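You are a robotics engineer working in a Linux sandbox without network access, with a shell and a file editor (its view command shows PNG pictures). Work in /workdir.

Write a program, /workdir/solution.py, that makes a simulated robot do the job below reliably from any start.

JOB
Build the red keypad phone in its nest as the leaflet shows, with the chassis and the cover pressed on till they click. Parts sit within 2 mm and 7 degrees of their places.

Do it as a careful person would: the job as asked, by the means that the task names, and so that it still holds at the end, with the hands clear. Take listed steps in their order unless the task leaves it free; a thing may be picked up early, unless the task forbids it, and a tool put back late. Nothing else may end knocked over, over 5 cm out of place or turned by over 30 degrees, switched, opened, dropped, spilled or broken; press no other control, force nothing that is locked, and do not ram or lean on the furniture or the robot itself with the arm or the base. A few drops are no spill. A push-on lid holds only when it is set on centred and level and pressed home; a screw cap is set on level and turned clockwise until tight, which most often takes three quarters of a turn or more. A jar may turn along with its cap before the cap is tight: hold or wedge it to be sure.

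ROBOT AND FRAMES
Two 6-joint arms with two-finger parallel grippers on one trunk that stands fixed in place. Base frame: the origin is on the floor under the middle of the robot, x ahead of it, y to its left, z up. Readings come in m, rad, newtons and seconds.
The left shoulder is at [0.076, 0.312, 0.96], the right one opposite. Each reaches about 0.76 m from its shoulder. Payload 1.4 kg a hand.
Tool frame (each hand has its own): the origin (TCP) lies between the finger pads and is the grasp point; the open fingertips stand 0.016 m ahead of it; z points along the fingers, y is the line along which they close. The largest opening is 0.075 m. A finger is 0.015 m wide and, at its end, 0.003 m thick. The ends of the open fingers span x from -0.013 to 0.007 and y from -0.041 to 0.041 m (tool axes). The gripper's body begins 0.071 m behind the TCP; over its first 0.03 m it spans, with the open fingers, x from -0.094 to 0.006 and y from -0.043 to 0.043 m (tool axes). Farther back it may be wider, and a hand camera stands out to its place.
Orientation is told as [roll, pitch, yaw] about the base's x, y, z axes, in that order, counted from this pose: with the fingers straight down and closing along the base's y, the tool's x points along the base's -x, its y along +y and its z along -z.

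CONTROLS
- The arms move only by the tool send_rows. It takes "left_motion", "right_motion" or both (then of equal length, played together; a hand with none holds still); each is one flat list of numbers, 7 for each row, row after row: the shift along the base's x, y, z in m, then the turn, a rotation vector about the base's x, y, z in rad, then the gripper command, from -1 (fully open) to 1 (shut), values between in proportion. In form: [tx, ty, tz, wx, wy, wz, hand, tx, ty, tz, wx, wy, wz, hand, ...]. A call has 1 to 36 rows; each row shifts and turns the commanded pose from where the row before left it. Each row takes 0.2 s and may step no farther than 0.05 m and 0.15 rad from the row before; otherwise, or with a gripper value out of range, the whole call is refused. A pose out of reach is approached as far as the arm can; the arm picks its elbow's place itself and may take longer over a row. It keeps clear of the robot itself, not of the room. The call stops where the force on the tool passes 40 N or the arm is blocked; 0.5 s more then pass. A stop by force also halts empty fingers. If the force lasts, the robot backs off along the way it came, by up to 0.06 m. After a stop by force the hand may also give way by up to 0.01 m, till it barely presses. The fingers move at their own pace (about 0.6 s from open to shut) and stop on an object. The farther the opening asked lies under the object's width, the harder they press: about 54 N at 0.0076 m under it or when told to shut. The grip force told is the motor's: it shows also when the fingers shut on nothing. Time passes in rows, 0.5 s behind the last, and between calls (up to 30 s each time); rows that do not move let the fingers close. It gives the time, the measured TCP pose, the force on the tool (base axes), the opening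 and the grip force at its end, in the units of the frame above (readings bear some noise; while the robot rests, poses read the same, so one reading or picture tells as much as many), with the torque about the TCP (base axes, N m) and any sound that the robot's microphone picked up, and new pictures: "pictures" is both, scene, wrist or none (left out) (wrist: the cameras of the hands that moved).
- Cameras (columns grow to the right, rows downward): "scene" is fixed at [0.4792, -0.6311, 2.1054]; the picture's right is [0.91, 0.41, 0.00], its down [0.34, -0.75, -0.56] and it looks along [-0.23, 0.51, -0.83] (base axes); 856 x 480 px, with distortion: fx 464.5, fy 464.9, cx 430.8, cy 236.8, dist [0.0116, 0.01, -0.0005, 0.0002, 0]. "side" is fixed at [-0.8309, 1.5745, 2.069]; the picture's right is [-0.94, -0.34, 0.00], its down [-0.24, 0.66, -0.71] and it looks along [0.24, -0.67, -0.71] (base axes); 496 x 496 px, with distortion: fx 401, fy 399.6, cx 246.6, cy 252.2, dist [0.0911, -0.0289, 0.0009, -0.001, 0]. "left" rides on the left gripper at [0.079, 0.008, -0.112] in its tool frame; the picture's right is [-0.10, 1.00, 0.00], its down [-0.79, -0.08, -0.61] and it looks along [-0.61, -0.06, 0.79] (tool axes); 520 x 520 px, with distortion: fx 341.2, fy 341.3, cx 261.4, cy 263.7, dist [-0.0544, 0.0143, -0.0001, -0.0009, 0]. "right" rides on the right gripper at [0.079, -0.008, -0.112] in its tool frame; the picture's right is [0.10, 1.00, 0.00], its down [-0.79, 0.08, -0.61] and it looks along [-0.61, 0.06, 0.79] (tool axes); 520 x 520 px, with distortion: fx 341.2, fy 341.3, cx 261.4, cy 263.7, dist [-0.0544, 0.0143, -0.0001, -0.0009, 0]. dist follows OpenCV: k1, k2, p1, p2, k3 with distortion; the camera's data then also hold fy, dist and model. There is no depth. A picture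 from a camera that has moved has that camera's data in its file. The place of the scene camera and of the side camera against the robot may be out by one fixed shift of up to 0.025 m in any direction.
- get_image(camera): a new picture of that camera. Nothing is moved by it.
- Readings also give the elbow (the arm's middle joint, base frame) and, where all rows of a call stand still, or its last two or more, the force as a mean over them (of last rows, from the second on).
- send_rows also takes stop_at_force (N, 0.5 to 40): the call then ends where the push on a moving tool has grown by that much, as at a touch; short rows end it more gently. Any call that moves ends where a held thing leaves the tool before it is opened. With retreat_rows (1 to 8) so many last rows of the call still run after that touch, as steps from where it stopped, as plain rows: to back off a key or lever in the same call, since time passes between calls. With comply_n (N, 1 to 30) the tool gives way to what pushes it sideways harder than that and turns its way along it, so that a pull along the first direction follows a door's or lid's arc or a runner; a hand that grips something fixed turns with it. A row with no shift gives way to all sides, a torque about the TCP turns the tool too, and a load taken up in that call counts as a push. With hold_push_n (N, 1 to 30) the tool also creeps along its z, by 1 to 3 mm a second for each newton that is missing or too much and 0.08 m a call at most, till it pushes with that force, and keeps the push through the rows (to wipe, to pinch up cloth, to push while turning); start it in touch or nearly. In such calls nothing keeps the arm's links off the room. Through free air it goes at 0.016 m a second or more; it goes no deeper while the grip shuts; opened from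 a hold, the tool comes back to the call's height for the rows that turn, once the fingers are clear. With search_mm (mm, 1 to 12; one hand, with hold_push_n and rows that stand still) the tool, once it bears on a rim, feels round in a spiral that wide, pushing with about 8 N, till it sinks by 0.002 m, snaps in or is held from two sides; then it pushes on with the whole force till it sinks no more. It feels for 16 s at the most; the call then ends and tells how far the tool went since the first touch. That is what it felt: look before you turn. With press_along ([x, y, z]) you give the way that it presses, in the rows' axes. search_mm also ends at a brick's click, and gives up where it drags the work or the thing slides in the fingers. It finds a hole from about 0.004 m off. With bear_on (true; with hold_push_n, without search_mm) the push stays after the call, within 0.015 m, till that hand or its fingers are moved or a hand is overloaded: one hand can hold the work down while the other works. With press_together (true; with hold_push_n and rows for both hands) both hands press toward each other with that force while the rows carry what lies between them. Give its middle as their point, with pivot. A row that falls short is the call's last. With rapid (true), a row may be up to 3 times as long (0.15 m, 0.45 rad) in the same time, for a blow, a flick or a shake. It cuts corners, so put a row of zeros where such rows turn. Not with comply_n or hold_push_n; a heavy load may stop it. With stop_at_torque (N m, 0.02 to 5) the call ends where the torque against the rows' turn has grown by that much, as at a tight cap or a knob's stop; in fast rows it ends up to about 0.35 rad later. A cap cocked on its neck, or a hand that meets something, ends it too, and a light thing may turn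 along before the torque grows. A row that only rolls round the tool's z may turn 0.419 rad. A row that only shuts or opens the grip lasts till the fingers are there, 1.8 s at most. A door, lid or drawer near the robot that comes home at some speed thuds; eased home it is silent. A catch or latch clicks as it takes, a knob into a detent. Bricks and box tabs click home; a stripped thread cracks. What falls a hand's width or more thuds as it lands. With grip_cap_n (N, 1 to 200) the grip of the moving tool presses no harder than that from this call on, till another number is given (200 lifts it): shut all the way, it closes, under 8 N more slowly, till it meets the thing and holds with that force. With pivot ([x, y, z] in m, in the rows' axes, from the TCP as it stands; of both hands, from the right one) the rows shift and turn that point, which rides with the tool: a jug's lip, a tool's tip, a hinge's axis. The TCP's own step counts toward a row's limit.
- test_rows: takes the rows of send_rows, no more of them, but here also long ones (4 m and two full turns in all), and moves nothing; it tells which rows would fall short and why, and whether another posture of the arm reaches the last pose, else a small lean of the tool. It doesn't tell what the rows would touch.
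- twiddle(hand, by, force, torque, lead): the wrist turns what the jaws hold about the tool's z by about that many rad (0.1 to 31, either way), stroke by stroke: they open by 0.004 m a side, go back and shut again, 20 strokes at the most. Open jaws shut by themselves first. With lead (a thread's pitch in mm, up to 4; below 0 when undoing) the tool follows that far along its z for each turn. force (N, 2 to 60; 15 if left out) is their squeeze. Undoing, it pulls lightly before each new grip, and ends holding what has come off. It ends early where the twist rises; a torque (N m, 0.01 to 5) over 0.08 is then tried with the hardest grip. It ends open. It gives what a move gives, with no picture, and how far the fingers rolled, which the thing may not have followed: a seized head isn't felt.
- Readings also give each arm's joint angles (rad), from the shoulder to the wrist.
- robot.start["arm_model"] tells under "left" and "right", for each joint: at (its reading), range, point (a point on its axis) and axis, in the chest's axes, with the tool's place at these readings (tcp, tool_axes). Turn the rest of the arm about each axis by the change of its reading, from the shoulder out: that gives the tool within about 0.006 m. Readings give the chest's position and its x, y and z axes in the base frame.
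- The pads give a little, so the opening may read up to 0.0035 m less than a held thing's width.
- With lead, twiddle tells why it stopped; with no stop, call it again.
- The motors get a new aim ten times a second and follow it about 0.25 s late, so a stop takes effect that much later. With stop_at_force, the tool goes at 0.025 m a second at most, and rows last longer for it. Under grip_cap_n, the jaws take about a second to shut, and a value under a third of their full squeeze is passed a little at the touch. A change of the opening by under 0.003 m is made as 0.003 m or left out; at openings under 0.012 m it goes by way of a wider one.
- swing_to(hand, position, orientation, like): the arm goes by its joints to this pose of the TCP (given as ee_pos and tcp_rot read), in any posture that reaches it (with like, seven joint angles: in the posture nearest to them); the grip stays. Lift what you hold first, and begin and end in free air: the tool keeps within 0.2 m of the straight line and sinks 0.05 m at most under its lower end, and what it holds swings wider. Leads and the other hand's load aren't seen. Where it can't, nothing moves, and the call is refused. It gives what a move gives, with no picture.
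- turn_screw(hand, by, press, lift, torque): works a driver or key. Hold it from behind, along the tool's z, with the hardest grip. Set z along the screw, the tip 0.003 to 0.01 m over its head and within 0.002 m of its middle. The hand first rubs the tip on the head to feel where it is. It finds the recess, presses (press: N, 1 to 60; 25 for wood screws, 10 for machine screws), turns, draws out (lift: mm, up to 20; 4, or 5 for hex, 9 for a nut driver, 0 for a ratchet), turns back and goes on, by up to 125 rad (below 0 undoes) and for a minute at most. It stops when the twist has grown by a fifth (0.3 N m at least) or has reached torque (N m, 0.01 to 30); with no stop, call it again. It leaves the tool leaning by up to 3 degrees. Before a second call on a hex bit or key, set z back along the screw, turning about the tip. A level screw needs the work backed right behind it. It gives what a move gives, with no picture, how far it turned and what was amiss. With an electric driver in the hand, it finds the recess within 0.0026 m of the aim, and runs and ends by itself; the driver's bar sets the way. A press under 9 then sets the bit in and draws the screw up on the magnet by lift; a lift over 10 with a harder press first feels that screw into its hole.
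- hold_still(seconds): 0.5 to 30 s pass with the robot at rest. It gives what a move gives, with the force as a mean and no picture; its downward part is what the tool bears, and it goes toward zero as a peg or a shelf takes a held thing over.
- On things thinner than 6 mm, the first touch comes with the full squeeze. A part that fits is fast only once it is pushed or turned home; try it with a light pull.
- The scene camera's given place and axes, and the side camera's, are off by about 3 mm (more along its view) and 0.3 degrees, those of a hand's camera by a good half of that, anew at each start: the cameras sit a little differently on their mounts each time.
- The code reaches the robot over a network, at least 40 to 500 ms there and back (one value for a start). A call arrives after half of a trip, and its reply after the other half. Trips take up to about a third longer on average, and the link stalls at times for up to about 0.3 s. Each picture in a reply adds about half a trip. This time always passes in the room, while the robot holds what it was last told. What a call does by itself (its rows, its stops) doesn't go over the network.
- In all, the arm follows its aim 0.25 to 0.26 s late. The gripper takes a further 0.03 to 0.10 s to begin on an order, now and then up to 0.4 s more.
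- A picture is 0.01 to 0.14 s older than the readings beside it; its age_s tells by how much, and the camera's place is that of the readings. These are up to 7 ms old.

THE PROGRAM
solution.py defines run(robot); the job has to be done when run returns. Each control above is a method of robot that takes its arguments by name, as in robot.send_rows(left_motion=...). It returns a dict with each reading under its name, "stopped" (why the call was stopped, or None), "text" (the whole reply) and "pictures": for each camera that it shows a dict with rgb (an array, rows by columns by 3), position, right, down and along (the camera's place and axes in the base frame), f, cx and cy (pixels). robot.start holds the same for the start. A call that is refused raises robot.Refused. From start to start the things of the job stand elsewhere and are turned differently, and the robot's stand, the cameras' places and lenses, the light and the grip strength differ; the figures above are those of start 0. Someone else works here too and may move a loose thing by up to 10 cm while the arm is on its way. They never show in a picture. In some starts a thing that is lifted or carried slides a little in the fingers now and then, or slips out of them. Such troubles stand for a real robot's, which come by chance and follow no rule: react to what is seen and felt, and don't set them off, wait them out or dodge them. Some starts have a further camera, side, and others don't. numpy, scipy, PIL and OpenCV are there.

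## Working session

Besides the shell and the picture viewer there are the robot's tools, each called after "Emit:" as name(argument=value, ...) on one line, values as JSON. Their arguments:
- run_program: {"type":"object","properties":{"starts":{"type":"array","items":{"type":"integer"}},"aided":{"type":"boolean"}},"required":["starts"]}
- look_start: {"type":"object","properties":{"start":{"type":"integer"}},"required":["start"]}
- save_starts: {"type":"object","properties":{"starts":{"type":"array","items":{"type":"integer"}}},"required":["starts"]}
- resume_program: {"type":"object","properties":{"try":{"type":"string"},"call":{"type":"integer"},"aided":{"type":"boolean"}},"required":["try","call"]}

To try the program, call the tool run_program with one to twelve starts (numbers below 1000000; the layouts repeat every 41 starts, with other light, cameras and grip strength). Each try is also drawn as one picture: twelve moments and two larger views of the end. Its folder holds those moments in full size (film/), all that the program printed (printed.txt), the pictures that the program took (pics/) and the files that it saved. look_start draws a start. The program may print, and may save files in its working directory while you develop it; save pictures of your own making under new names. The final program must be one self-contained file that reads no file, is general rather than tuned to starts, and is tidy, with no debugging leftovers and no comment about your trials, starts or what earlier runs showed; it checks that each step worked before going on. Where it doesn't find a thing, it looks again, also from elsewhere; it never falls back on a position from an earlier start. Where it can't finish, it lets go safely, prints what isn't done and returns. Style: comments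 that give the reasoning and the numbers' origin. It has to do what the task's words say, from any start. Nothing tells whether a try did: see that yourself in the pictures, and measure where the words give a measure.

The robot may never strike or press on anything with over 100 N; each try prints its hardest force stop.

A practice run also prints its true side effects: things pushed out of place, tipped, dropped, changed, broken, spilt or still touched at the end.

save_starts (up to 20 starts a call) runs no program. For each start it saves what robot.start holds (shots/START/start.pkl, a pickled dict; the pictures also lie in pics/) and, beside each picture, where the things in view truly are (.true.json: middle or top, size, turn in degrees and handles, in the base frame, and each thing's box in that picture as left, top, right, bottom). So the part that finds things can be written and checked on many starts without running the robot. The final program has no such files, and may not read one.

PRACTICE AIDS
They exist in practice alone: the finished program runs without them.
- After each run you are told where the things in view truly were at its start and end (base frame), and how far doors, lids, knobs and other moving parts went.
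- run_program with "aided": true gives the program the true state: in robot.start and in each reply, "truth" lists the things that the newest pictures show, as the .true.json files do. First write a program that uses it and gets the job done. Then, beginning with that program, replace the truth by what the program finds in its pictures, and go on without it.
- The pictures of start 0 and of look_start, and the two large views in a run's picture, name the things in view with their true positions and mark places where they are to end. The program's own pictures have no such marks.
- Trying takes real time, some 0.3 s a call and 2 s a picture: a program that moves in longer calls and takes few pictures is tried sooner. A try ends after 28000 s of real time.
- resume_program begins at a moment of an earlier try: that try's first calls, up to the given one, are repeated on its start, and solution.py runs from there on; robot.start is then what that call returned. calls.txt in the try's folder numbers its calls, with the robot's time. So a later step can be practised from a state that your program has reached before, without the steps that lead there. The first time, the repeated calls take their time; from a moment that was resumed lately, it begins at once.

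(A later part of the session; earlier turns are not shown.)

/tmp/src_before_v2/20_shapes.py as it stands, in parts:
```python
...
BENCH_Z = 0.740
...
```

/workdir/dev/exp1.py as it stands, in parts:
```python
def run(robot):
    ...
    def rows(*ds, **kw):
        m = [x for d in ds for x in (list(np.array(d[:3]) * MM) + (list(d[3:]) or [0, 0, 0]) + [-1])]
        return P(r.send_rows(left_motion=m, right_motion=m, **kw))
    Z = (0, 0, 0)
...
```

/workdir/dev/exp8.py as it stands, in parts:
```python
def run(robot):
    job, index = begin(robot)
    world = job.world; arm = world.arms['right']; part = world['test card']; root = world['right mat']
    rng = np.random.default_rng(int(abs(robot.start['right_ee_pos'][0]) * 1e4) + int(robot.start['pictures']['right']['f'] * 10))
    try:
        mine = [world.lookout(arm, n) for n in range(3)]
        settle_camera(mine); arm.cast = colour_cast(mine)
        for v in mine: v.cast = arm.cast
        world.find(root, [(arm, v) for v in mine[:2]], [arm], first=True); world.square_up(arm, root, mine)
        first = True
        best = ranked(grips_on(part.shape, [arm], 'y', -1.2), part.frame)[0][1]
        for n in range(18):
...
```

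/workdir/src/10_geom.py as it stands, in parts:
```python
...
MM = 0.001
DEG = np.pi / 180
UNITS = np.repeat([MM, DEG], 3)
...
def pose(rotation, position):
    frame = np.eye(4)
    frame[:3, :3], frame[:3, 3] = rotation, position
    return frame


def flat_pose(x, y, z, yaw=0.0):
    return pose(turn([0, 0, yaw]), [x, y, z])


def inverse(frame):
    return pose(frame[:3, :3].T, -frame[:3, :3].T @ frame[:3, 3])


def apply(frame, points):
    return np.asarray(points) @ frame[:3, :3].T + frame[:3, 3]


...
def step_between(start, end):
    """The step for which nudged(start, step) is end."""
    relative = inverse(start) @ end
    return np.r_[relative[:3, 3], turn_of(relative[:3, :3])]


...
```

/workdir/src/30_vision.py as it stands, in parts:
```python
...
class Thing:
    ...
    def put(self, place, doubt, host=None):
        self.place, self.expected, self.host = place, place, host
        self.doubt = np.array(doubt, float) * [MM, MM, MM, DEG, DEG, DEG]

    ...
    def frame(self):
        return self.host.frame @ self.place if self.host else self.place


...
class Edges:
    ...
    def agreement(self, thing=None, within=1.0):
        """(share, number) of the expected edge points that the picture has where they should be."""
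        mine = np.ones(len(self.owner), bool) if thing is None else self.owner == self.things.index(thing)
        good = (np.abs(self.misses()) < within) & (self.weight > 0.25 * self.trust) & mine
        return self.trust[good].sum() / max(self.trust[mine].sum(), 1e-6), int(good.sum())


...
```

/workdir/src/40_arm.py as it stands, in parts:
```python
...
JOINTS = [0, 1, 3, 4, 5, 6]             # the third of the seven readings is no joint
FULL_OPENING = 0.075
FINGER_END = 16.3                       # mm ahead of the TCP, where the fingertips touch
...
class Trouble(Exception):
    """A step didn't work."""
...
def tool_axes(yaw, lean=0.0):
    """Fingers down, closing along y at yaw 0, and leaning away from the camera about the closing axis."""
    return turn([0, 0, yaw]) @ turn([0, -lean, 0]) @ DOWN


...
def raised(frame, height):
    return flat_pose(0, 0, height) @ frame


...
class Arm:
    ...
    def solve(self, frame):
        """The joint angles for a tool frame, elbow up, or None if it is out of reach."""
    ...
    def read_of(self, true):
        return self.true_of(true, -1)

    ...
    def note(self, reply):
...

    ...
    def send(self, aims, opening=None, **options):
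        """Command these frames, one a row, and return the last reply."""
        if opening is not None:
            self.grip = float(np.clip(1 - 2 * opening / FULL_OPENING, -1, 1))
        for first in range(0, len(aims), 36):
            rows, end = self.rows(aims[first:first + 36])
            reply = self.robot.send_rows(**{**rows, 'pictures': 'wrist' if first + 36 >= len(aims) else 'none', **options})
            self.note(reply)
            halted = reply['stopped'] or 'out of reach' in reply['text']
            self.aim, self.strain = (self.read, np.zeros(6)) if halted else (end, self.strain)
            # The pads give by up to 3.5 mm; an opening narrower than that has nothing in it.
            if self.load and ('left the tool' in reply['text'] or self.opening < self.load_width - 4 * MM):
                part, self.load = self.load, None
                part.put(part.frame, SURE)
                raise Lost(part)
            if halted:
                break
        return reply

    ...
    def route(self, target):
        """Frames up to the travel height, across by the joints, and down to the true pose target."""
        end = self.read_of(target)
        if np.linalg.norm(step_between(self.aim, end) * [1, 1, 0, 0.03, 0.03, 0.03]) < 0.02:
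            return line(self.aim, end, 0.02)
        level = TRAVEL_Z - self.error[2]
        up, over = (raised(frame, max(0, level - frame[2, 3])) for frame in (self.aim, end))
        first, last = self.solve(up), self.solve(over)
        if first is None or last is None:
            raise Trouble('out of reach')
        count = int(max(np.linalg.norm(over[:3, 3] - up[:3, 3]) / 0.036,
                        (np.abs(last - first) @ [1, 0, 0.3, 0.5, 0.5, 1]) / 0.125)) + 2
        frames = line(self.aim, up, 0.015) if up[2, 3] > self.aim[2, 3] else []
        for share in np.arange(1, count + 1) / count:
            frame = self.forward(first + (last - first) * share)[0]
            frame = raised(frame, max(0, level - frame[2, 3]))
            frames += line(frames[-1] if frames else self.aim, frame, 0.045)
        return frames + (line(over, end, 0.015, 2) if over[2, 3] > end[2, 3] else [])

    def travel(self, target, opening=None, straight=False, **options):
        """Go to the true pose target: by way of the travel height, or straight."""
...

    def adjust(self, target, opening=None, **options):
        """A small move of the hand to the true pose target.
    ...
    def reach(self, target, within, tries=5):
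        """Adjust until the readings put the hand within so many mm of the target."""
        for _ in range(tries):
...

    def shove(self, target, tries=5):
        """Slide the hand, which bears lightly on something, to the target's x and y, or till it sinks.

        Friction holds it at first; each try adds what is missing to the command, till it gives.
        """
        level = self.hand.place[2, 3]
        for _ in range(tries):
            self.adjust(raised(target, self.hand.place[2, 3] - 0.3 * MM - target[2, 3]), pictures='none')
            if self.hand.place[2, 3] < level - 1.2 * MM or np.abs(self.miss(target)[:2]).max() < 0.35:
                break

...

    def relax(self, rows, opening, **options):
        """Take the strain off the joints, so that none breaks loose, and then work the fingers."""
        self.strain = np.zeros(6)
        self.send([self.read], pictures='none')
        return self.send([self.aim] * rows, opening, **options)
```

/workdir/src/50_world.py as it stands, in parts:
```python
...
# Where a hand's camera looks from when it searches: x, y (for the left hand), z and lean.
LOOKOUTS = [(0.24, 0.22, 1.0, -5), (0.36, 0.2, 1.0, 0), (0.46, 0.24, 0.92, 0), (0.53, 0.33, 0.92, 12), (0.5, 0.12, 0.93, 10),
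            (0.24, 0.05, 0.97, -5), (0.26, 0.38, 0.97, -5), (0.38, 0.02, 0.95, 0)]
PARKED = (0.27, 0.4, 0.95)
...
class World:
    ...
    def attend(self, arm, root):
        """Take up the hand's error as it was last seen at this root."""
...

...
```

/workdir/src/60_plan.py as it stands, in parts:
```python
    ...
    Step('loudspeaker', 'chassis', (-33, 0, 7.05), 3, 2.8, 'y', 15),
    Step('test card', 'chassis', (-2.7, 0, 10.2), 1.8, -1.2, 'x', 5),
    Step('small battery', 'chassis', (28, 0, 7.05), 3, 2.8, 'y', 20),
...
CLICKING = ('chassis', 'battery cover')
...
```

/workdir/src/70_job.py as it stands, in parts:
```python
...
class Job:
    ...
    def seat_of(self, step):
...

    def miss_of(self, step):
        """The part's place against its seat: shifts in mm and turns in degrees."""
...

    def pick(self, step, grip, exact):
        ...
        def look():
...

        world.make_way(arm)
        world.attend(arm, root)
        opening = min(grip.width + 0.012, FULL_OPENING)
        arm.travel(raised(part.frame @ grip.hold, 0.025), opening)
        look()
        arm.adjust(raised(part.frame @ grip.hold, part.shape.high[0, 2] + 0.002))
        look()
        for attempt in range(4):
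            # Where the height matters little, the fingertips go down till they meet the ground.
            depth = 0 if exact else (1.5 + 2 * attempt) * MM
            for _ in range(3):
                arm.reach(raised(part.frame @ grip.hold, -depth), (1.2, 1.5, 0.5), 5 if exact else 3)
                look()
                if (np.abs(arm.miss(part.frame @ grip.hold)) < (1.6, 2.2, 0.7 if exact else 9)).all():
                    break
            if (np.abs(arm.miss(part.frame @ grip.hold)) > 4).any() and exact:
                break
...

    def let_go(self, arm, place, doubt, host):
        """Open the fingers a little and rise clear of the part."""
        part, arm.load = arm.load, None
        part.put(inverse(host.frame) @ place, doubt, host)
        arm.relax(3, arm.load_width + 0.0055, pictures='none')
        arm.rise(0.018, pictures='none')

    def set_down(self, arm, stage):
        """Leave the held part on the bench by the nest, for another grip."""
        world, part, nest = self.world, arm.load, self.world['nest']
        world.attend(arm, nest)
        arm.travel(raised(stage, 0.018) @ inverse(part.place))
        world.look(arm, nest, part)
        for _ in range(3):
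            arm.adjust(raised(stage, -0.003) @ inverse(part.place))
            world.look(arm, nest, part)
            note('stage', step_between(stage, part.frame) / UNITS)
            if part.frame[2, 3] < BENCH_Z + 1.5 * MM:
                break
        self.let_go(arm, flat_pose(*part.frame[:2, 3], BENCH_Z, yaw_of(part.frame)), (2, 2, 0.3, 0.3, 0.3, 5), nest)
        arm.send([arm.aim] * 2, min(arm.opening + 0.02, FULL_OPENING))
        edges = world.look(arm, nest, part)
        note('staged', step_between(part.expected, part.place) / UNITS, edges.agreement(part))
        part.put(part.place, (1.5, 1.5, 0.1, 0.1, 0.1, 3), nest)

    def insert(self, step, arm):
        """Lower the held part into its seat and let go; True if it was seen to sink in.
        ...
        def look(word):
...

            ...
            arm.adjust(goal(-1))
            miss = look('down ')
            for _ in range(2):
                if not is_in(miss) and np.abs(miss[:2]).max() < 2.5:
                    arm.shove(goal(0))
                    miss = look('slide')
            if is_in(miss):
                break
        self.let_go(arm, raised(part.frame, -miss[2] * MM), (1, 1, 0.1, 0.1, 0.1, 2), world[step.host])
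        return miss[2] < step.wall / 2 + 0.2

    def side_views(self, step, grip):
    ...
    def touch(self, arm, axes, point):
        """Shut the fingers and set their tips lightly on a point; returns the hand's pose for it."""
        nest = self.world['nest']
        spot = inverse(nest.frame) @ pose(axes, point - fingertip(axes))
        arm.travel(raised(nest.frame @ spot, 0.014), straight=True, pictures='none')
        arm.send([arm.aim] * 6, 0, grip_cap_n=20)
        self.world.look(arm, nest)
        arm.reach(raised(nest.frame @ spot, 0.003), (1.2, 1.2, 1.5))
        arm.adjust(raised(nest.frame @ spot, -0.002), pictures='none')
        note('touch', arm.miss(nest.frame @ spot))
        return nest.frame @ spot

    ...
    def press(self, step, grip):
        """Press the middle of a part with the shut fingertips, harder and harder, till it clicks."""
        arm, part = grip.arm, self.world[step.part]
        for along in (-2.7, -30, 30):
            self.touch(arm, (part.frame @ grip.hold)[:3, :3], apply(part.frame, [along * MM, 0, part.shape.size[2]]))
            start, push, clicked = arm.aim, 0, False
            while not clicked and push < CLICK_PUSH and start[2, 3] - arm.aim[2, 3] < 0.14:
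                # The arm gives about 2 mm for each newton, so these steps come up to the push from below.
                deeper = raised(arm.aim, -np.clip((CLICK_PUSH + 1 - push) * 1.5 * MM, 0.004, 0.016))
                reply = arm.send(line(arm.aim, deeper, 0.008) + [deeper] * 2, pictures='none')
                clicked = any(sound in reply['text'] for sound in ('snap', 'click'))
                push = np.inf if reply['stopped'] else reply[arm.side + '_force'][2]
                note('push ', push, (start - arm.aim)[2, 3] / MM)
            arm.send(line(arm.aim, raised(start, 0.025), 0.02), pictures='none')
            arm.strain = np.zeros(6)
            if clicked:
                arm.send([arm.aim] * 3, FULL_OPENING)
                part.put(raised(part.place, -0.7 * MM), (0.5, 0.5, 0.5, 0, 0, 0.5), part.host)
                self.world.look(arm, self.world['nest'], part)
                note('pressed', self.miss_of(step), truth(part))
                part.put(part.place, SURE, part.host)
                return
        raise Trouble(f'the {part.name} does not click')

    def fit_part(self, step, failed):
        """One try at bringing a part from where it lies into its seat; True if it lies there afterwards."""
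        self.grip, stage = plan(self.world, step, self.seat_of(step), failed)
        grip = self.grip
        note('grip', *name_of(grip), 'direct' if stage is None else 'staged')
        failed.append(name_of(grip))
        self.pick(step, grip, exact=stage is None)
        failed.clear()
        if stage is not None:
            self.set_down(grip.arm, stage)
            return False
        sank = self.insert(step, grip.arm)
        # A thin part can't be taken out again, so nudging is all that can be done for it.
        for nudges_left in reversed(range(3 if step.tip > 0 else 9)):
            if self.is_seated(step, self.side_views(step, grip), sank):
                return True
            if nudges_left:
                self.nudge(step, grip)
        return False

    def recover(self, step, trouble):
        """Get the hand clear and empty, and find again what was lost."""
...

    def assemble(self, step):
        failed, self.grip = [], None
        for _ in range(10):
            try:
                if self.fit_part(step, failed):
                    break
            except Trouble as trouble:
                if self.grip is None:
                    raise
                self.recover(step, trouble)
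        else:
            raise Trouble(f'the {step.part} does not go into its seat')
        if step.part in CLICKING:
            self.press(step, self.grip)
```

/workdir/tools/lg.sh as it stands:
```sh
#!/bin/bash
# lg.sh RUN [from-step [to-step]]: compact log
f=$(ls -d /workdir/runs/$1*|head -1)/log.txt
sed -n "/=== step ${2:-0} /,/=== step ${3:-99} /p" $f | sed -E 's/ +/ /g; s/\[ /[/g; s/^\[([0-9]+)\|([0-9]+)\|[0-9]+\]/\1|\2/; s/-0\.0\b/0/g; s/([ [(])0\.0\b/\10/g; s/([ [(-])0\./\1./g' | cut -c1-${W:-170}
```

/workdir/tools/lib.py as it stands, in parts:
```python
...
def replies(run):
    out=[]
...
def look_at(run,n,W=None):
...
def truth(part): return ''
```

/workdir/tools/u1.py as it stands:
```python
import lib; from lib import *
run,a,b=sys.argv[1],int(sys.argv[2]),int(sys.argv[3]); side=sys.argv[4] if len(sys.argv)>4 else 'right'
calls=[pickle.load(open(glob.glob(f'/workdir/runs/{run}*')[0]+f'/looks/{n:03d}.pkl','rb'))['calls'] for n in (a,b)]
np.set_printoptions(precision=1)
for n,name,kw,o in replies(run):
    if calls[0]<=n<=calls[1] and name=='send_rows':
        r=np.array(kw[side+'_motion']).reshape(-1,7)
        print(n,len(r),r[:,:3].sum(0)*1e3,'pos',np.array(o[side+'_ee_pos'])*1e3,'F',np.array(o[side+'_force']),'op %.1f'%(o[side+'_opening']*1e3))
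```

View /workdir/view/p.png

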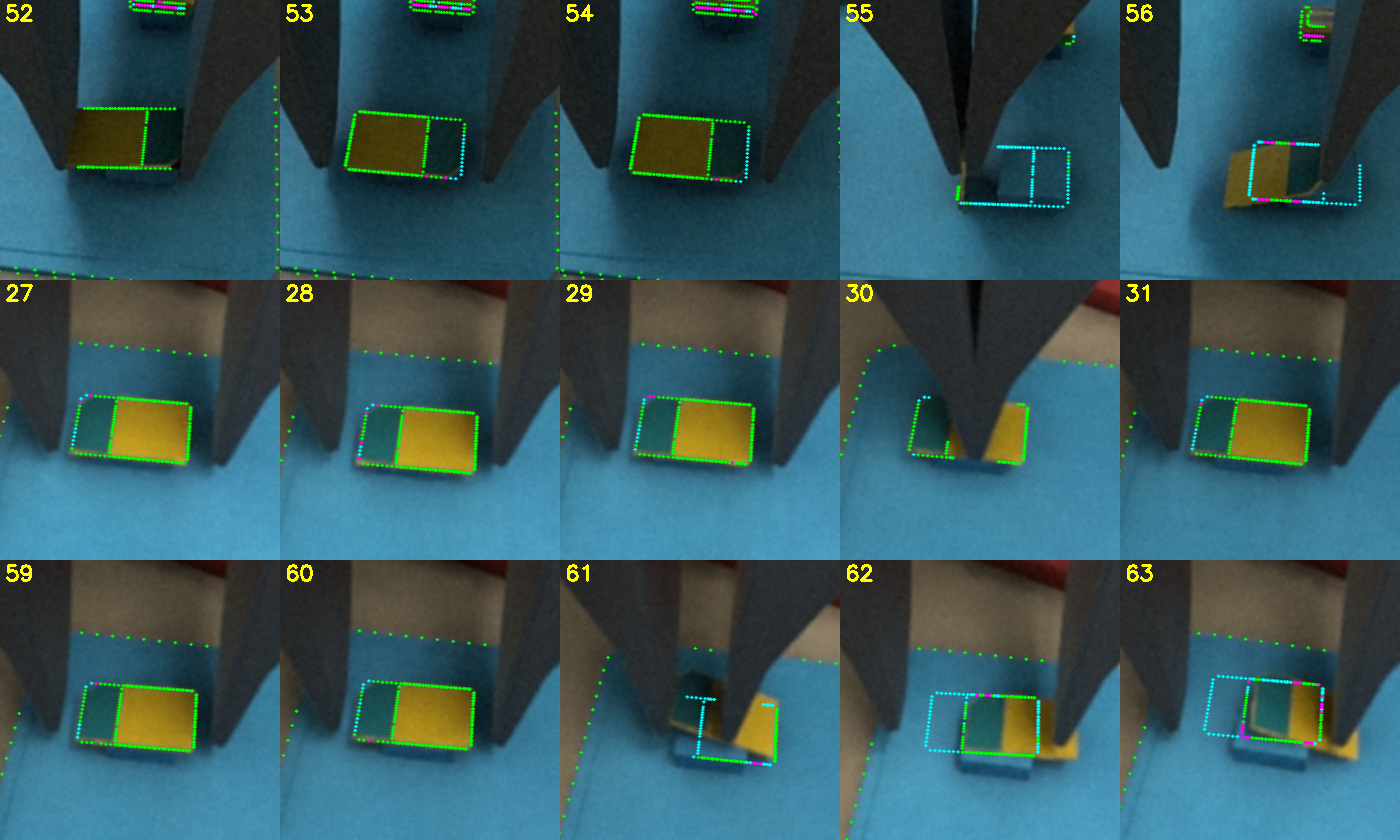

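```bash
cd /workdir && cat > tools/u2.py <<'EOF'
import lib; from lib import *
np.set_printoptions(precision=2)
A=[];B=[];C=[]
for run in ['029_start3','029_start45','029_start5','028_start45','028_start5']:
    R=[r for r in replies(run) if r[1]=='send_rows']
    P=np.array([r[3]['right_ee_pos'] for r in R])*1e3
    for i in range(2,len(R)):
        rows=np.array(R[i][2]['right_motion']).reshape(-1,7)
        if len(rows)>=3 and not rows[:,:6].any() and len(R[i-1][2]['right_motion'])==7:
            closing=R[i][3]['right_opening']<R[i-1][3]['right_opening']
            if closing: A.append(P[i-1]-P[i-2]); B.append(P[i]-P[i-1])
            else: C.append(P[i]-P[i-2])
for n,X in (('relax',A),('close',B),('open both',C)):
    X=np.array(X); print(n,len(X),'mean',X.mean(0),'median abs',np.median(abs(X),0),'90%',np.percentile(abs(X),90,0))
EOF
python tools/u2.py
```

```text
relax 70 mean [-0.01 -0.02  0.02] median abs [0.4  0.45 0.2 ] 90% [1.11 1.11 1.  ]
close 70 mean [-0.08  0.01  0.19] median abs [0.3 0.2 0.2] 90% [1.   0.91 0.81]
open both 70 mean [ 0.03 -0.    0.04] median abs [0.1 0.2 0.2] 90% [0.72 0.5  0.6 ]
```

```bash
cd /workdir && cat runs/027*/printed.txt | tail -15; python - <<'EOF'
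import sys; sys.path.insert(0,'/workdir/tools')
from lib import *
W,arm,v,L=look_at('027',184)
for s,a in W.arms.items():
    print(s,a.read[:3,3],a.solve(a.aim),a.reply[s+'_joint angles'], a.solve(a.read))
    for n,(x,y,z,lean) in enumerate(LOOKOUTS): print(n, a.solve(a.read_of(pose(tool_axes(0, lean * DEG), [x, y * np.sign(a.pivots[0, 1]), z]))))
EOF
```

```text
  File "solution.py", line 1556, in recover
    world.refind(arm, trouble.thing)
    ~~~~~~~~~~~~^^^^^^^^^^^^^^^^^^^^
  File "solution.py", line 1072, in refind
    self.lookout(arm, number)
    ~~~~~~~~~~~~^^^^^^^^^^^^^
  File "solution.py", line 967, in lookout
    arm.travel(pose(tool_axes(0, lean * DEG), [x, y * np.sign(arm.pivots[0, 1]), z]), FULL_OPENING)
    ~~~~~~~~~~^^^^^^^^^^^^^^^^^^^^^^^^^^^^^^^^^^^^^^^^^^^^^^^^^^^^^^^^^^^^^^^^^^^^^^^^^^^^^^^^^^^^^
  File "solution.py", line 869, in travel
    aims = line(self.aim, self.read_of(target), 0.025) if straight else self.route(target)
                                                                        ~~~~~~~~~~^^^^^^^^
  File "solution.py", line 857, in route
    raise Trouble('out of reach')
<run_path>.Trouble: out of reach
left [0.53 0.33 0.92] [-0.08  0.88  0.77  1.32  1.54 -0.05] [-0.077, 0.846, 0.0, 0.859, 1.251, 1.546, -0.051] [-0.08  0.85  0.86  1.25  1.55 -0.05]
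0 [ 0.29 -0.02  1.79  1.5   1.53  0.32]
1 [0.26 0.38 1.3  1.51 1.56 0.29]
2 [0.12 0.78 0.99 1.42 1.56 0.14]
3 [-0.08  0.88  0.77  1.32  1.54 -0.05]
4 None
5 [0.79 0.34 1.5  1.42 1.5  0.81]
6 [-0.33  0.05  1.84  1.38  1.58 -0.31]
7 None
right [ 0.53 -0.32  0.92] [-0.03  0.77  1.    1.13  1.6  -0.07] [-0.035, 0.77, 0.0, 0.99, 1.133, 1.597, -0.068] [-0.04  0.77  0.99  1.13  1.6  -0.07]
0 [ 0.38 -0.09  1.85  1.43  1.58  0.36]
1 [0.32 0.3  1.4  1.4  1.61 0.3 ]
2 [0.16 0.68 1.14 1.28 1.61 0.14]
3 [-0.04  0.77  1.    1.13  1.6  -0.07]
4 [0.4  0.85 0.81 1.28 1.68 0.37]
5 [0.85 0.26 1.58 1.32 1.54 0.82]
6 [-0.25 -0.01  1.89  1.31  1.64 -0.27]
7 [0.68 0.75 0.9  1.44 1.61 0.66]
```

```bash
cd /workdir && python - <<'EOF'
import re
def sub(f,a,b,n=1):
    s=open(f).read(); assert s.count(a)>=1,(f,a); open(f,'w').write(s.replace(a,b) if n==0 else s.replace(a,b,n))
sub('src/50_world.py',"""(0.53, 0.33, 0.92, 12), (0.5, 0.12, 0.93, 10),
            (0.24, 0.05, 0.97, -5), (0.26, 0.38, 0.97, -5), (0.38, 0.02, 0.95, 0)]""","""(0.52, 0.33, 0.92, 14),
            (0.48, 0.15, 0.91, 15), (0.24, 0.05, 0.97, -5), (0.26, 0.38, 0.97, -5), (0.36, 0.05, 0.93, 6)]""")
# arm
sub('src/40_arm.py',"""            # The pads give by up to 3.5 mm; an opening narrower than that has nothing in it.
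            if self.load and ('left the tool' in reply['text'] or self.opening < self.load_width - 4 * MM):""",
"""            # The pads give by up to 3.5 mm; fingers that come closer, or as close as told, are empty.
            empty = max(self.load_width - 4 * MM, (1 - self.grip) / 2 * FULL_OPENING + 0.5 * MM)
            if self.load and ('left the tool' in reply['text'] or self.opening < empty):""")
sub('src/40_arm.py',"""        if first is None or last is None:
            raise Trouble('out of reach')
""","""        if first is None:
            up, first = self.aim, np.array(self.reply[self.side + '_joint angles'])[JOINTS]
        if last is None:
            raise Trouble('it is out of reach')
""")
sub('src/40_arm.py',"""    def shove(self""","""    def settle(self, target, within, tries):
        \"\"\"Come to rest unstrained within so many mm of the target, so that the hand stays as the fingers move.

        Each new aim leaves the soft arm some 0.6 mm off at random, so this takes several tries.
        \"\"\"
        for _ in range(tries):
            self.adjust(target, pictures='none')
            if (np.abs(self.miss(target)) < np.add(within, 0.5)).all():
                self.relax()
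                if (np.abs(self.miss(target)) < within).all():
                    return
        self.relax()

    def shove(self""")
sub('src/40_arm.py',"""    def relax(self, rows, opening, **options):
        \"\"\"Take the strain off the joints, so that none breaks loose, and then work the fingers.\"\"\"
        self.strain = np.zeros(6)
        self.send([self.read], pictures='none')
        return self.send([self.aim] * rows, opening, **options)""","""    def relax(self):
        \"\"\"Take the strain off the joints, so that none breaks loose later.\"\"\"
        self.strain = np.zeros(6)
        self.send([self.read], pictures='none')

    def fingers(self, opening, rows, **options):
        return self.send([self.aim] * rows, opening, **options)""")
# plan
sub('src/60_plan.py',"1.8, -1.2, 'x', 5)","1.8, -1.6, 'y', 14)")
# job
s=open('src/70_job.py').read()
a=s.index("        for attempt in range(4):\n            # Where the height"); b=s.index("    def let_go")
s=s[:a]+'''        thin = step.tip < 0
        for attempt in range(6 if thin else 4):
            # Where the height matters little, the fingertips go down till they meet the ground.
            depth = 0 if exact else (1.5 + 2 * attempt) * MM
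            for _ in range(3):
                if exact:
                    arm.settle(part.frame @ grip.hold, (1.4, 1.5, 0.6), 8)
                    arm.fingers(opening, 1)
                else:
                    arm.reach(raised(part.frame @ grip.hold, -depth), (1.2, 1.5, 0.5), 3)
                    arm.relax()
                    arm.fingers(opening, 1)
                look()
                if (np.abs(arm.miss(part.frame @ grip.hold)) < (1.8, 2.2, 0.8 if exact else 9)).all():
                    break
            if (np.abs(arm.miss(part.frame @ grip.hold)) > 4).any() and exact:
                break
            # Fingers that shut all the way can flip a thin part, so they stop 3 mm short of its width.
            arm.fingers(grip.width - 3 * MM if thin else 0, 6, grip_cap_n=step.squeeze)
            # The jaws centre the part between them; a thin one often jumps up with one edge as they touch.
            held, lying = inverse(arm.hand.place) @ part.frame, part.place
            held[1, 3] = 0
            doubt = (0.3, 1.5, 1, 8, 1, 1) if thin else np.maximum(part.doubt / UNITS, (1, 1, 0.1, 1, 1, 2))
            part.put(inverse(part.host.frame if part.host else np.eye(4)) @ arm.hand.place @ held, doubt, part.host)
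            edges = world.look(arm, root, part)
            held = inverse(arm.hand.place) @ part.frame
            off = step_between(inverse(grip.hold), held) / UNITS
            slant = abs(step_between(lying, part.place)[3]) * grip.width / MM if thin else 0
            note('held ', off, 'slant', slant, edges.agreement(part), 'opening', (arm.opening - grip.width) / MM, arm.reply[arm.side + '_grip_force'], truth(part))
            if -(2 if thin else 3.8) * MM < arm.opening - grip.width < 2 * MM and slant < 1.5 + 0.7 * attempt and (
                    abs(off[2] - slant / 2) < 1.0 + 0.2 * attempt or not exact):
                held[1, 3] = 0
                part.put(held, (0.2, 1, 0.2, 3, 2, 2) if grip.yaw % 180 else (1, 0.2, 0.2, 2, 3, 2), arm.hand)
                arm.load, arm.load_width = part, arm.opening
                return
            arm.fingers(opening, 3)
            part.put(lying if thin else part.place, (1, 1, 0.1, 0.1, 0.1, 2) if exact else doubt, part.host)
            look()
        raise Trouble(f'the fingers get no hold on the {part.name}')

'''+s[b:]
s=s.replace('''        arm.relax(3, arm.load_width + 0.0055, pictures='none')
        arm.rise''','''        arm.fingers(arm.load_width + 0.0055, 3, pictures='none')
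        arm.rise''')
s=s.replace('''        self.let_go(arm, flat_pose(*part.frame[:2, 3], BENCH_Z''','''        arm.relax()
        self.let_go(arm, flat_pose(*part.frame[:2, 3], BENCH_Z''')
s=s.replace("arm.send([arm.aim] * 2, min(arm.opening + 0.02, FULL_OPENING))","arm.fingers(min(arm.opening + 0.02, FULL_OPENING), 2)")
s=s.replace("arm.send([arm.aim] * 6, 0, grip_cap_n=20)","arm.fingers(0, 6, grip_cap_n=20)")
s=s.replace("arm.send([arm.aim] * 3, FULL_OPENING)","arm.fingers(FULL_OPENING, 3)")
s=s.replace('''        self.let_go(arm, raised(part.frame, -miss[2] * MM), (1, 1, 0.1, 0.1, 0.1, 2), world[step.host])
        return miss[2] < step.wall / 2 + 0.2
''','''        arm.relax()
        self.let_go(arm, raised(part.frame, -miss[2] * MM), (1, 1, 0.1, 0.1, 0.1, 2), world[step.host])
        return miss[2] < step.wall / 2 + 0.2

    def drop_in(self, step, arm):
        """Hold the card just over its holder and let it fall the last 4 mm: the fingers don't fit in."""
        world, part, nest = self.world, arm.load, self.world['nest']

        def goal(clearance):
            hand = self.seat_of(step) @ inverse(part.place)
            tips = apply(hand, [[0, side * arm.opening / 2, FINGER_END * MM] for side in (-1, 1)])
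            return raised(hand, self.seat_of(step)[2, 3] + (step.wall + clearance) * MM - tips[:, 2].min())

        world.attend(arm, nest)
        arm.travel(goal(14))
        world.look(arm, nest, part)
        arm.reach(goal(3), (1, 1, 1), 2)
        for attempt in range(6):
            world.look(arm, nest, part)
            miss = self.miss_of(step)
            note('hover', miss, arm.miss(goal(1)), 'slid', step_between(part.expected, part.place) / UNITS, truth(part))
            if attempt and np.abs(miss[:2]).max() < 0.25 + 0.05 * attempt and abs(miss[5]) < 1 + 0.2 * attempt:
                break
            arm.settle(goal(1), (0.25, 0.25, 1), 20)
            arm.fingers(None, 2)
        self.let_go(arm, raised(part.frame, -miss[2] * MM), (1, 1, 0.1, 0.1, 0.1, 2), world[step.host])
''')
s=s.replace("        sank = self.insert(step, grip.arm)\n","        sank = (self.drop_in if step.part == 'test card' else self.insert)(step, grip.arm)\n")
a=s.index("    def assemble")
s=s[:a]+'''    def assemble(self, step):
        failed, trouble, self.grip = [], None, None
        for _ in range(10):
            try:
                if trouble:
                    self.recover(step, trouble)
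                trouble = None
                if self.fit_part(step, failed):
                    break
            except Trouble as new_trouble:
                if self.grip is None or trouble and not isinstance(new_trouble, Lost):
                    raise
                trouble = new_trouble
        else:
            raise Trouble(f'the {step.part} does not go into its seat')
        if step.part in CLICKING:
            self.press(step, self.grip)
'''
open('src/70_job.py','w').write(s)
EOF
./build.sh "resume=('021_start45',12)"
```

```text
(no output)
```

Emit:
resume_program(try="021_start45", call=337, aided=true)

```text
start 45: the program ran to its end; ended at 3148 s after 1907 calls; force stops 0; side effects: none; picture: runs/030_start45/film.png
truly, at the start (base frame, m): face shell middle [0.263, 0.246, 0.755], turned -92.0 degrees; earpiece middle [0.494, 0.28, 0.752], turned -92.0 degrees; display middle [0.428, 0.283, 0.752], turned -92.0 degrees; keypad middle [0.425, 0.199, 0.752], turned -92.0 degrees; microphone middle [0.491, 0.196, 0.752], turned -92.0 degrees; main board middle [0.349, 0.243, 0.751], turned -92.0 degrees; camera middle [0.441, -0.149, 0.753], turned -88.0 degrees; torch lamp middle [0.443, -0.193, 0.753], turned -88.0 degrees; loudspeaker middle [0.378, -0.276, 0.753], turned -88.0 degrees; vibration motor middle [0.445, -0.237, 0.753], turned -88.0 degrees; small battery middle [0.373, -0.162, 0.753], turned -88.0 degrees; aerial middle [0.376, -0.224, 0.753], turned -88.0 degrees; test card middle [0.446, -0.281, 0.75], turned -88.0 degrees; chassis middle [0.239, 0.016, 0.746], turned 28.0 degrees; battery cover middle [0.516, 0.047, 0.744], turned -91.0 degrees; blue parts mat middle [0.324, -0.22, 0.745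], turned -88.0 degrees
truly, at the end (base frame, m): face shell middle [0.384, 0.01, 0.753], turned -90.0 degrees; camera middle [0.376, 0.061, 0.762], turned -91.0 degrees; torch lamp middle [0.399, 0.06, 0.762], turned -91.0 degrees; loudspeaker middle [0.384, 0.043, 0.762], turned -91.0 degrees; vibration motor middle [0.384, 0.027, 0.762], turned -90.0 degrees; small battery middle [0.373, -0.162, 0.753], turned -88.0 degrees; aerial middle [0.383, -0.044, 0.762], turned -91.0 degrees; test card middle [0.383, 0.012, 0.762], turned -91.0 degrees; chassis middle [0.384, 0.01, 0.758], turned -91.0 degrees; battery cover middle [0.516, 0.047, 0.744], turned -91.0 degrees; thumb nut middle [0.269, 0.444, 0.747], turned -90.0 degrees; stop sleeve middle [0.339, 0.454, 0.752], turned -90.0 degrees; thumb nut middle [0.269, 0.502, 0.747], turned -90.0 degrees; stop sleeve middle [0.339, 0.506, 0.752], turned -90.0 degrees; blue parts mat middle [0.324, -0.22, 0.745], turned -88.0 degrees; blue parts mat middle [0.371, 0.242, 0.745], turned -92.0 degrees
Traceback (most recent call last):
  File "solution.py", line 1696, in run
    job.assemble(STEPS[i])
    ~~~~~~~~~~~~^^^^^^^^^^
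  File "solution.py", line 1626, in assemble
    raise Trouble(f'the {step.part} does not go into its seat')
<run_path>.Trouble: the test card does not go into its seat
```

```bash
cd /workdir && tools/lg.sh 030 12 | head -90
```

```text
337|148 === step 12 test card
338|148 grip right 180 5 direct
339|149 pick [-3.9 -1.2 27.7] (.95 139) .99
340|150 pick [.7 1.1 2.2] (.92 136) .99
349|151 pick [1.3 -.6 1.1] (.93 139) .99
365|152 pick [-2.7 1.2 -1.1] (.95 143) .99
371|153 pick [-1.1 .3 -.1] (.95 141) .99
372|154 held [.9 -.3 .5 -.2 1.5 -.1] slant .07 (.94 90) opening -.45 12.60 T[446 -281 10 y-87 t0]
376|156 hover [-.5 -1.2 5.9 -.6 -.5 -.3] [-.6 1.0 1.5] slid [.2 -.2 0 .3 1.7 0] T[383 14 27 y-91 t4]
403|157 hover [0 .9 5.6 .2 0 .1] [0 -.8 1.1] slid [.1 -.2 0 .5 1.8 .2] T[385 13 26 y-91 t4]
429|158 hover [-1.9 2.4 8.4 .3 -.7 0] [-2.2 -2.3 3.9] slid [.1 -.2 0 .8 1.4 .3] T[387 15 29 y-91 t4]
453|159 hover [-1.4 0 6.8 -.4 -.3 -.5] [-1.5 -.1 2.3] slid [.1 -.2 0 .5 1.4 .2] T[384 15 27 y-91 t4]
478|160 hover [-.6 .4 5.1 0 0 .1] [-.7 -.4 .7] slid [.1 -.2 0 .4 1.6 .1] T[385 14 26 y-91 t3]
503|161 hover [-2.9 -1.0 6.8 0 1.7 .2] [-2.5 1.1 2.2] slid [-.1 -.2 0 .9 3.3 .4] T[383 16 27 y-91 t4]
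531|163 rest [-2.9 1.0 1.7 3.7 7.5 -.6] lift 3.44 [9.2 8.7 8.1 9.6 9.4] .78 T[385 15 22 y-91 t7]
536|164 touch [-.9 -1.1 -.2]
539|164 nudge [1.0 -.5] [6.4 -2.1 -1.6] T[385 15 22 y-91 t7]
542|166 rest [-2.2 -.1 1.5 2.4 8.0 -2.1] lift 2.95 [7.6 7.2 7.6 7.8 7.3] .78 T[384 15 22 y-92 t6]
547|167 touch [-1.4 .9 -.9]
553|167 nudge [1.0 -.2] [3.3 -3.0 -1.2] T[384 15 22 y-92 t6]
556|169 rest [-2.3 0 1.5 3.1 8.2 -1.8] lift 3.12 [6.6 5.2 8.3 8.4 7.1] .78 T[385 16 22 y-92 t6]
561|170 touch [-.2 -.4 -1.0]
567|170 nudge [1.0 -.3] [3.8 -1.6 -.3] T[385 16 22 y-92 t6]
570|172 rest [-2.3 0 1.5 3.2 8.1 -1.9] lift 3.14 [4.7 6.5 7.8 8.1 5.8] .77 T[385 15 22 y-92 t6]
575|173 touch [-1.3 -.8 -1.1]
581|173 nudge [1.0 -.3] [4.6 -2.0 -.1] T[385 15 22 y-92 t6]
584|175 rest [-2.2 0 1.6 2.7 7.2 -1.4] lift 3.00 [6.7 4.9 7.3 7.4 6.4] .78 T[385 15 22 y-92 t6]
591|176 touch [-.9 -.9 .3]
596|176 nudge [1.0 -.3] [3.9 -1.5 -1.7] T[385 15 22 y-92 t6]
599|178 rest [-2.1 -.1 1.5 1.4 7.5 -1.1] lift 2.73 [2.9 5.6 8.5 7.4 6.8] .78 T[385 15 22 y-92 t6]
604|179 touch [-1.3 1.4 -1.4]
610|179 nudge [1.0 -.1] [5.1 -.5 0] T[385 15 22 y-92 t6]
613|181 rest [-2.2 -.1 1.6 1.3 9.2 -.4] lift 2.95 [6.0 5.3 6.9 6.3 5.3] .78 T[385 15 22 y-92 t6]
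619|182 touch [-.3 -.1 -.6]
623|182 nudge [1.0 -.1] [3.7 -.6 -.9] T[385 15 22 y-92 t6]
626|184 rest [-2.2 -.1 1.5 1.9 8.0 -1.2] lift 2.89 [3.3 5.5 7.6 7.2 6.2] .78 T[385 15 22 y-92 t6]
631|185 touch [.7 .3 -.9]
634|185 nudge [1.0 -.2] [3.9 -.7 -.9] T[385 15 22 y-92 t6]
637|187 rest [-2.1 0 1.5 2.4 8.2 -1.1] lift 3.05 [4.5 4.6 7.5 6.8 5.9] .77 T[385 15 22 y-92 t6]
638|187 grip right 180 5 direct
639|188 pick [-3.5 1.7 23.1] (.95 109) .94
640|189 pick [1.4 -.4 1.9] (.94 86) .82
651|190 pick [-1.2 -.8 .8] (.95 87) .83
652|191 held [.8 0 -.1 -.7 -.1 0] slant .29 (.83 75) opening 2.55 16.50 T[385 15 22 y-93 t6]
653|192 pick [-.4 .1 .4] (.83 88) .83
662|193 pick [-1.0 -1.7 .7] (.88 93) .84
663|194 held [-.6 .3 .1 -3.2 .6 -1.3] slant 1.31 (.76 79) opening 3.15 14.50 T[385 16 23 y-96 t7]
664|195 pick [-1.0 -.3 1.0] (.82 88) .84
674|196 pick [-.9 -.4 .9] (.78 86) .83
683|197 pick [-.3 .8 -.6] (.85 88) .81
684|198 held [0 .1 .7 -2.0 .5 -.6] slant .86 (.78 79) opening 3.15 15.20 T[385 15 22 y-95 t6]
685|199 pick [-1.2 -.3 -.7] (.82 91) .82
692|200 pick [-.3 -.4 .2] (.79 91) .82
693|201 held [.5 -.3 -.7 -.4 .7 .2] slant .11 (.82 79) opening 2.85 13.40 T[384 15 22 y-95 t6]
694|202 pick [-.7 .6 .7] (.79 91) .83
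706|203 pick [-1.5 .6 -.6] (.86 99) .82
707|204 held [1.4 .1 1.9 -.3 .2 -.1] slant .19 (.83 76) opening 3.45 15.30 T[384 15 22 y-95 t6]
708|205 pick [-1.8 .2 -1.8] (.76 88) .82
721|206 pick [-1.0 .9 -.2] (.79 91) .82
722|207 held [.9 -.1 .4 .5 .5 -.5] slant .36 (.80 83) opening 3.45 9.90 T[384 15 22 y-95 t6]
723|208 pick [-1.7 -.2 .1] (.83 103) .83
723|208 TROUBLE the fingers get no hold on the test card T[384 15 22 y-95 t6]
725|208 reply: left hand would fall short: row 2, 3, 4, 5, 6 (row 2: the arm would meet the other arm; short by .008 m and .035 rad; no clear posture reaches the last pos
725|208 grip left 0 0 direct
727|209 pick [-1.8 3.0 22.1] (.93 102) .94
728|210 pick [.9 -.9 -1.0] (.78 89) .94
743|211 pick [-.3 0 -1.2] (.91 100) .94
758|212 pick [-.4 .2 -1.4] (.81 79) .94
773|213 pick [-.4 .5 -1.3] (.78 67) .94
774|214 held [-.5 -.1 1.4 0 .1 .4] slant .22 (.94 72) opening 3.45 14.70 T[384 15 22 y-94 t6]
775|215 pick [-.3 1.7 -.9] (.96 83) .94
792|216 pick [-.2 1.5 -.8] (1.00 83) .94
809|217 pick [0 1.4 -.9] (.97 76) .94
814|218 pick [-.1 1.5 -.9] (.99 86) .94
815|219 held [-.1 -.1 .9 -.2 -.2 -.3] slant .10 (.99 85) opening 3.15 13.60 T[384 15 22 y-94 t6]
816|220 pick [.2 1.6 -.3] (.85 71) .94
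821|221 pick [-.1 1.5 -1.1] (.88 86) .94
826|222 pick [-.1 1.4 -1.0] (.82 97) .94
844|223 pick [-.8 1.8 -.9] (.83 93) .94
845|224 held [-1.0 -.1 .8 -.6 -.5 -.1] slant .25 (1.00 77) opening 3.15 13.00 T[384 15 22 y-94 t6]
846|225 pick [-1.0 1.4 -.7] (.89 89) .94
862|226 pick [-.4 1.3 -.4] (.80 71) .94
863|227 held [-.6 -.2 .7 1.1 -.1 -.8] slant .40 (.96 53) opening 2.85 14.70 T[384 14 22 y-92 t6]
864|228 pick [-.9 2.2 -1.2] (1.00 52) .94
878|229 pick [-1.2 2.0 -1.4] (.85 53) .94
892|230 pick [-1.2 2.0 -1.4] (.99 89) .94
906|231 pick [-1.4 1.6 -1.4] (1.00 80) .94
907|232 held [-1.3 -.1 .6 -.9 .1 -.5] slant .26 (1.00 31) opening 2.85 14.80 T[385 14 22 y-92 t6]
908|233 pick [-.9 .2 -.8] (1.00 64) .94
922|234 pick [-1.5 2.0 -.6] (.96 69) .94
```

```bash
cd /workdir && tools/lg.sh 030 12 | grep -E 'T\[' | sed -E 's/^([0-9]+\|[0-9]+) ([a-zA-Z]+).*(T\[.*\]).*/\1 \2 \3/' | uniq -f2 | tail -22; python tools/looks.py 030 161 162 163 164 165 166 -c 60 -s 4 -n 3 -r; python tools/u1.py 030 156 157
```

```text
1364|301 held T[384 14 22 y-91 t6]
1373|304 held T[385 14 22 y-91 t6]
1397|308 held T[384 14 22 y-91 t6]
1443|315 held T[384 14 22 y-92 t6]
1444|316 TROUBLE T[384 14 22 y-91 t6]
1488|322 held T[385 13 22 y-91 t6]
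1526|327 held T[383 13 22 y-90 t0]
1566|332 held T[384 12 22 y-90 t0]
1603|337 held T[383 12 22 y-91 t0]
1643|342 held T[384 12 22 y-90 t0]
1774|359 held T[384 12 22 y-91 t0]
1878|378 held T[384 13 22 y-91 t0]
1929|383 held T[385 12 22 y-91 t0]
1971|388 held T[385 12 22 y-90 t0]
2017|393 held T[385 13 22 y-91 t0]
2069|398 held T[384 12 22 y-91 t0]
2120|404 TROUBLE T[383 12 22 y-90 t0]
2143|411 held T[383 12 22 y-91 t0]
2174|415 held T[384 12 22 y-91 t0]
2196|419 held T[384 12 22 y-91 t1]
2231|423 held T[384 13 22 y-91 t0]
2243|426 held T[383 12 22 y-91 t0]
377 1 [2.4 0.  2.1] pos [381.8  24.  784.6] F [ 0.6  1.2 -0.5] op 24.4
378 1 [-2.4  0.8 -2.7] pos [381.6  25.6 786.1] F [-1.3 -2.2  0.3] op 24.4
379 1 [ 2.2 -1.7  0.4] pos [383.4  25.3 784.5] F [2.3 3.7 0.1] op 24.4
380 1 [-3.1 -0.5  0.1] pos [381.4  24.2 784.2] F [-1.8 -2.4  0.6] op 24.4
381 1 [2.5 0.2 0.6] pos [382.6  24.9 784.5] F [ 5.   5.1 -0.5] op 24.4
382 1 [-0.8  2.9 -1.2] pos [382.9  25.9 785.4] F [-1.9 -2.2  0.3] op 24.4
383 1 [-1.  -3.  -1.5] pos [382.3  26.3 786.4] F [2.2 3.8 0.1] op 24.4
384 1 [ 1.9 -1.   0.9] pos [383.8  24.2 784.4] F [2.5 3.  0. ] op 24.4
385 1 [-3.4  1.9  1. ] pos [381.1  24.3 785.2] F [0.1 1.  1. ] op 24.4
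386 1 [ 3.  -0.2 -1.6] pos [382.3  24.4 784.2] F [1.5 1.6 0.3] op 24.4
387 1 [-0.8  1.8  0.9] pos [381.4  25.4 784.8] F [-1.3 -1.5 -0.6] op 24.4
388 1 [ 2.  -2.1 -0.1] pos [383.4  24.2 784.9] F [ 0.1  1.2 -0.1] op 24.4
389 1 [-3.1  1.5 -0.1] pos [382.   25.5 785.5] F [-1.5 -1.4  0.9] op 24.4
390 1 [ 2.3 -1.1  1.1] pos [383.4  24.7 784.7] F [ 0.4  0.4 -0.3] op 24.4
391 1 [-1.7  0.2 -0.1] pos [383.1  25.1 784.3] F [1.8 2.8 0.5] op 24.4
392 1 [-1.  -1.1  1.2] pos [380.7  23.6 784.9] F [ 4.4  4.7 -0.1] op 24.4
393 1 [ 1.7  0.  -4.3] pos [382.   23.3 784. ] F [-0.3  1.3  0.4] op 24.4
394 1 [0.1 1.6 1.3] pos [382.3  24.7 785.8] F [-0.9 -2.   0. ] op 24.4
395 1 [-0.3  1.3  2.6] pos [382.6  26.4 788.5] F [-3.  -2.6 -0.1] op 24.4
396 2 [ 0.5 -3.2 -4.5] pos [383.1  25.6 785.2] F [-0.1 -0.9  0.8] op 24.4
397 1 [-0.2 -0.6  1.8] pos [382.6  24.2 784.5] F [ 3.4  5.3 -0.8] op 24.4
398 1 [0.  3.3 1.4] pos [381.7  26.4 786.3] F [-2.7 -4.4  0.4] op 24.4
399 1 [ 2.3 -2.7  0.1] pos [384.3  25.3 785.6] F [ 3.8  5.1 -0.9] op 24.4
400 1 [-3.9  0.8 -0.8] pos [381.6  25.7 784.3] F [2.4 2.3 0.8] op 24.4
401 1 [ 2.3 -3.2 -0.4] pos [382.3  22.5 784.8] F [-5.9 -4.4  0.4] op 24.4
402 1 [-1.   3.4  1.4] pos [382.4  25.1 786.1] F [-1.5 -0.7 -0.9] op 24.4
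403 2 [0. 0. 0.] pos [382.5  25.1 786.1] F [-1.9 -0.6  0.6] op 24.4
```

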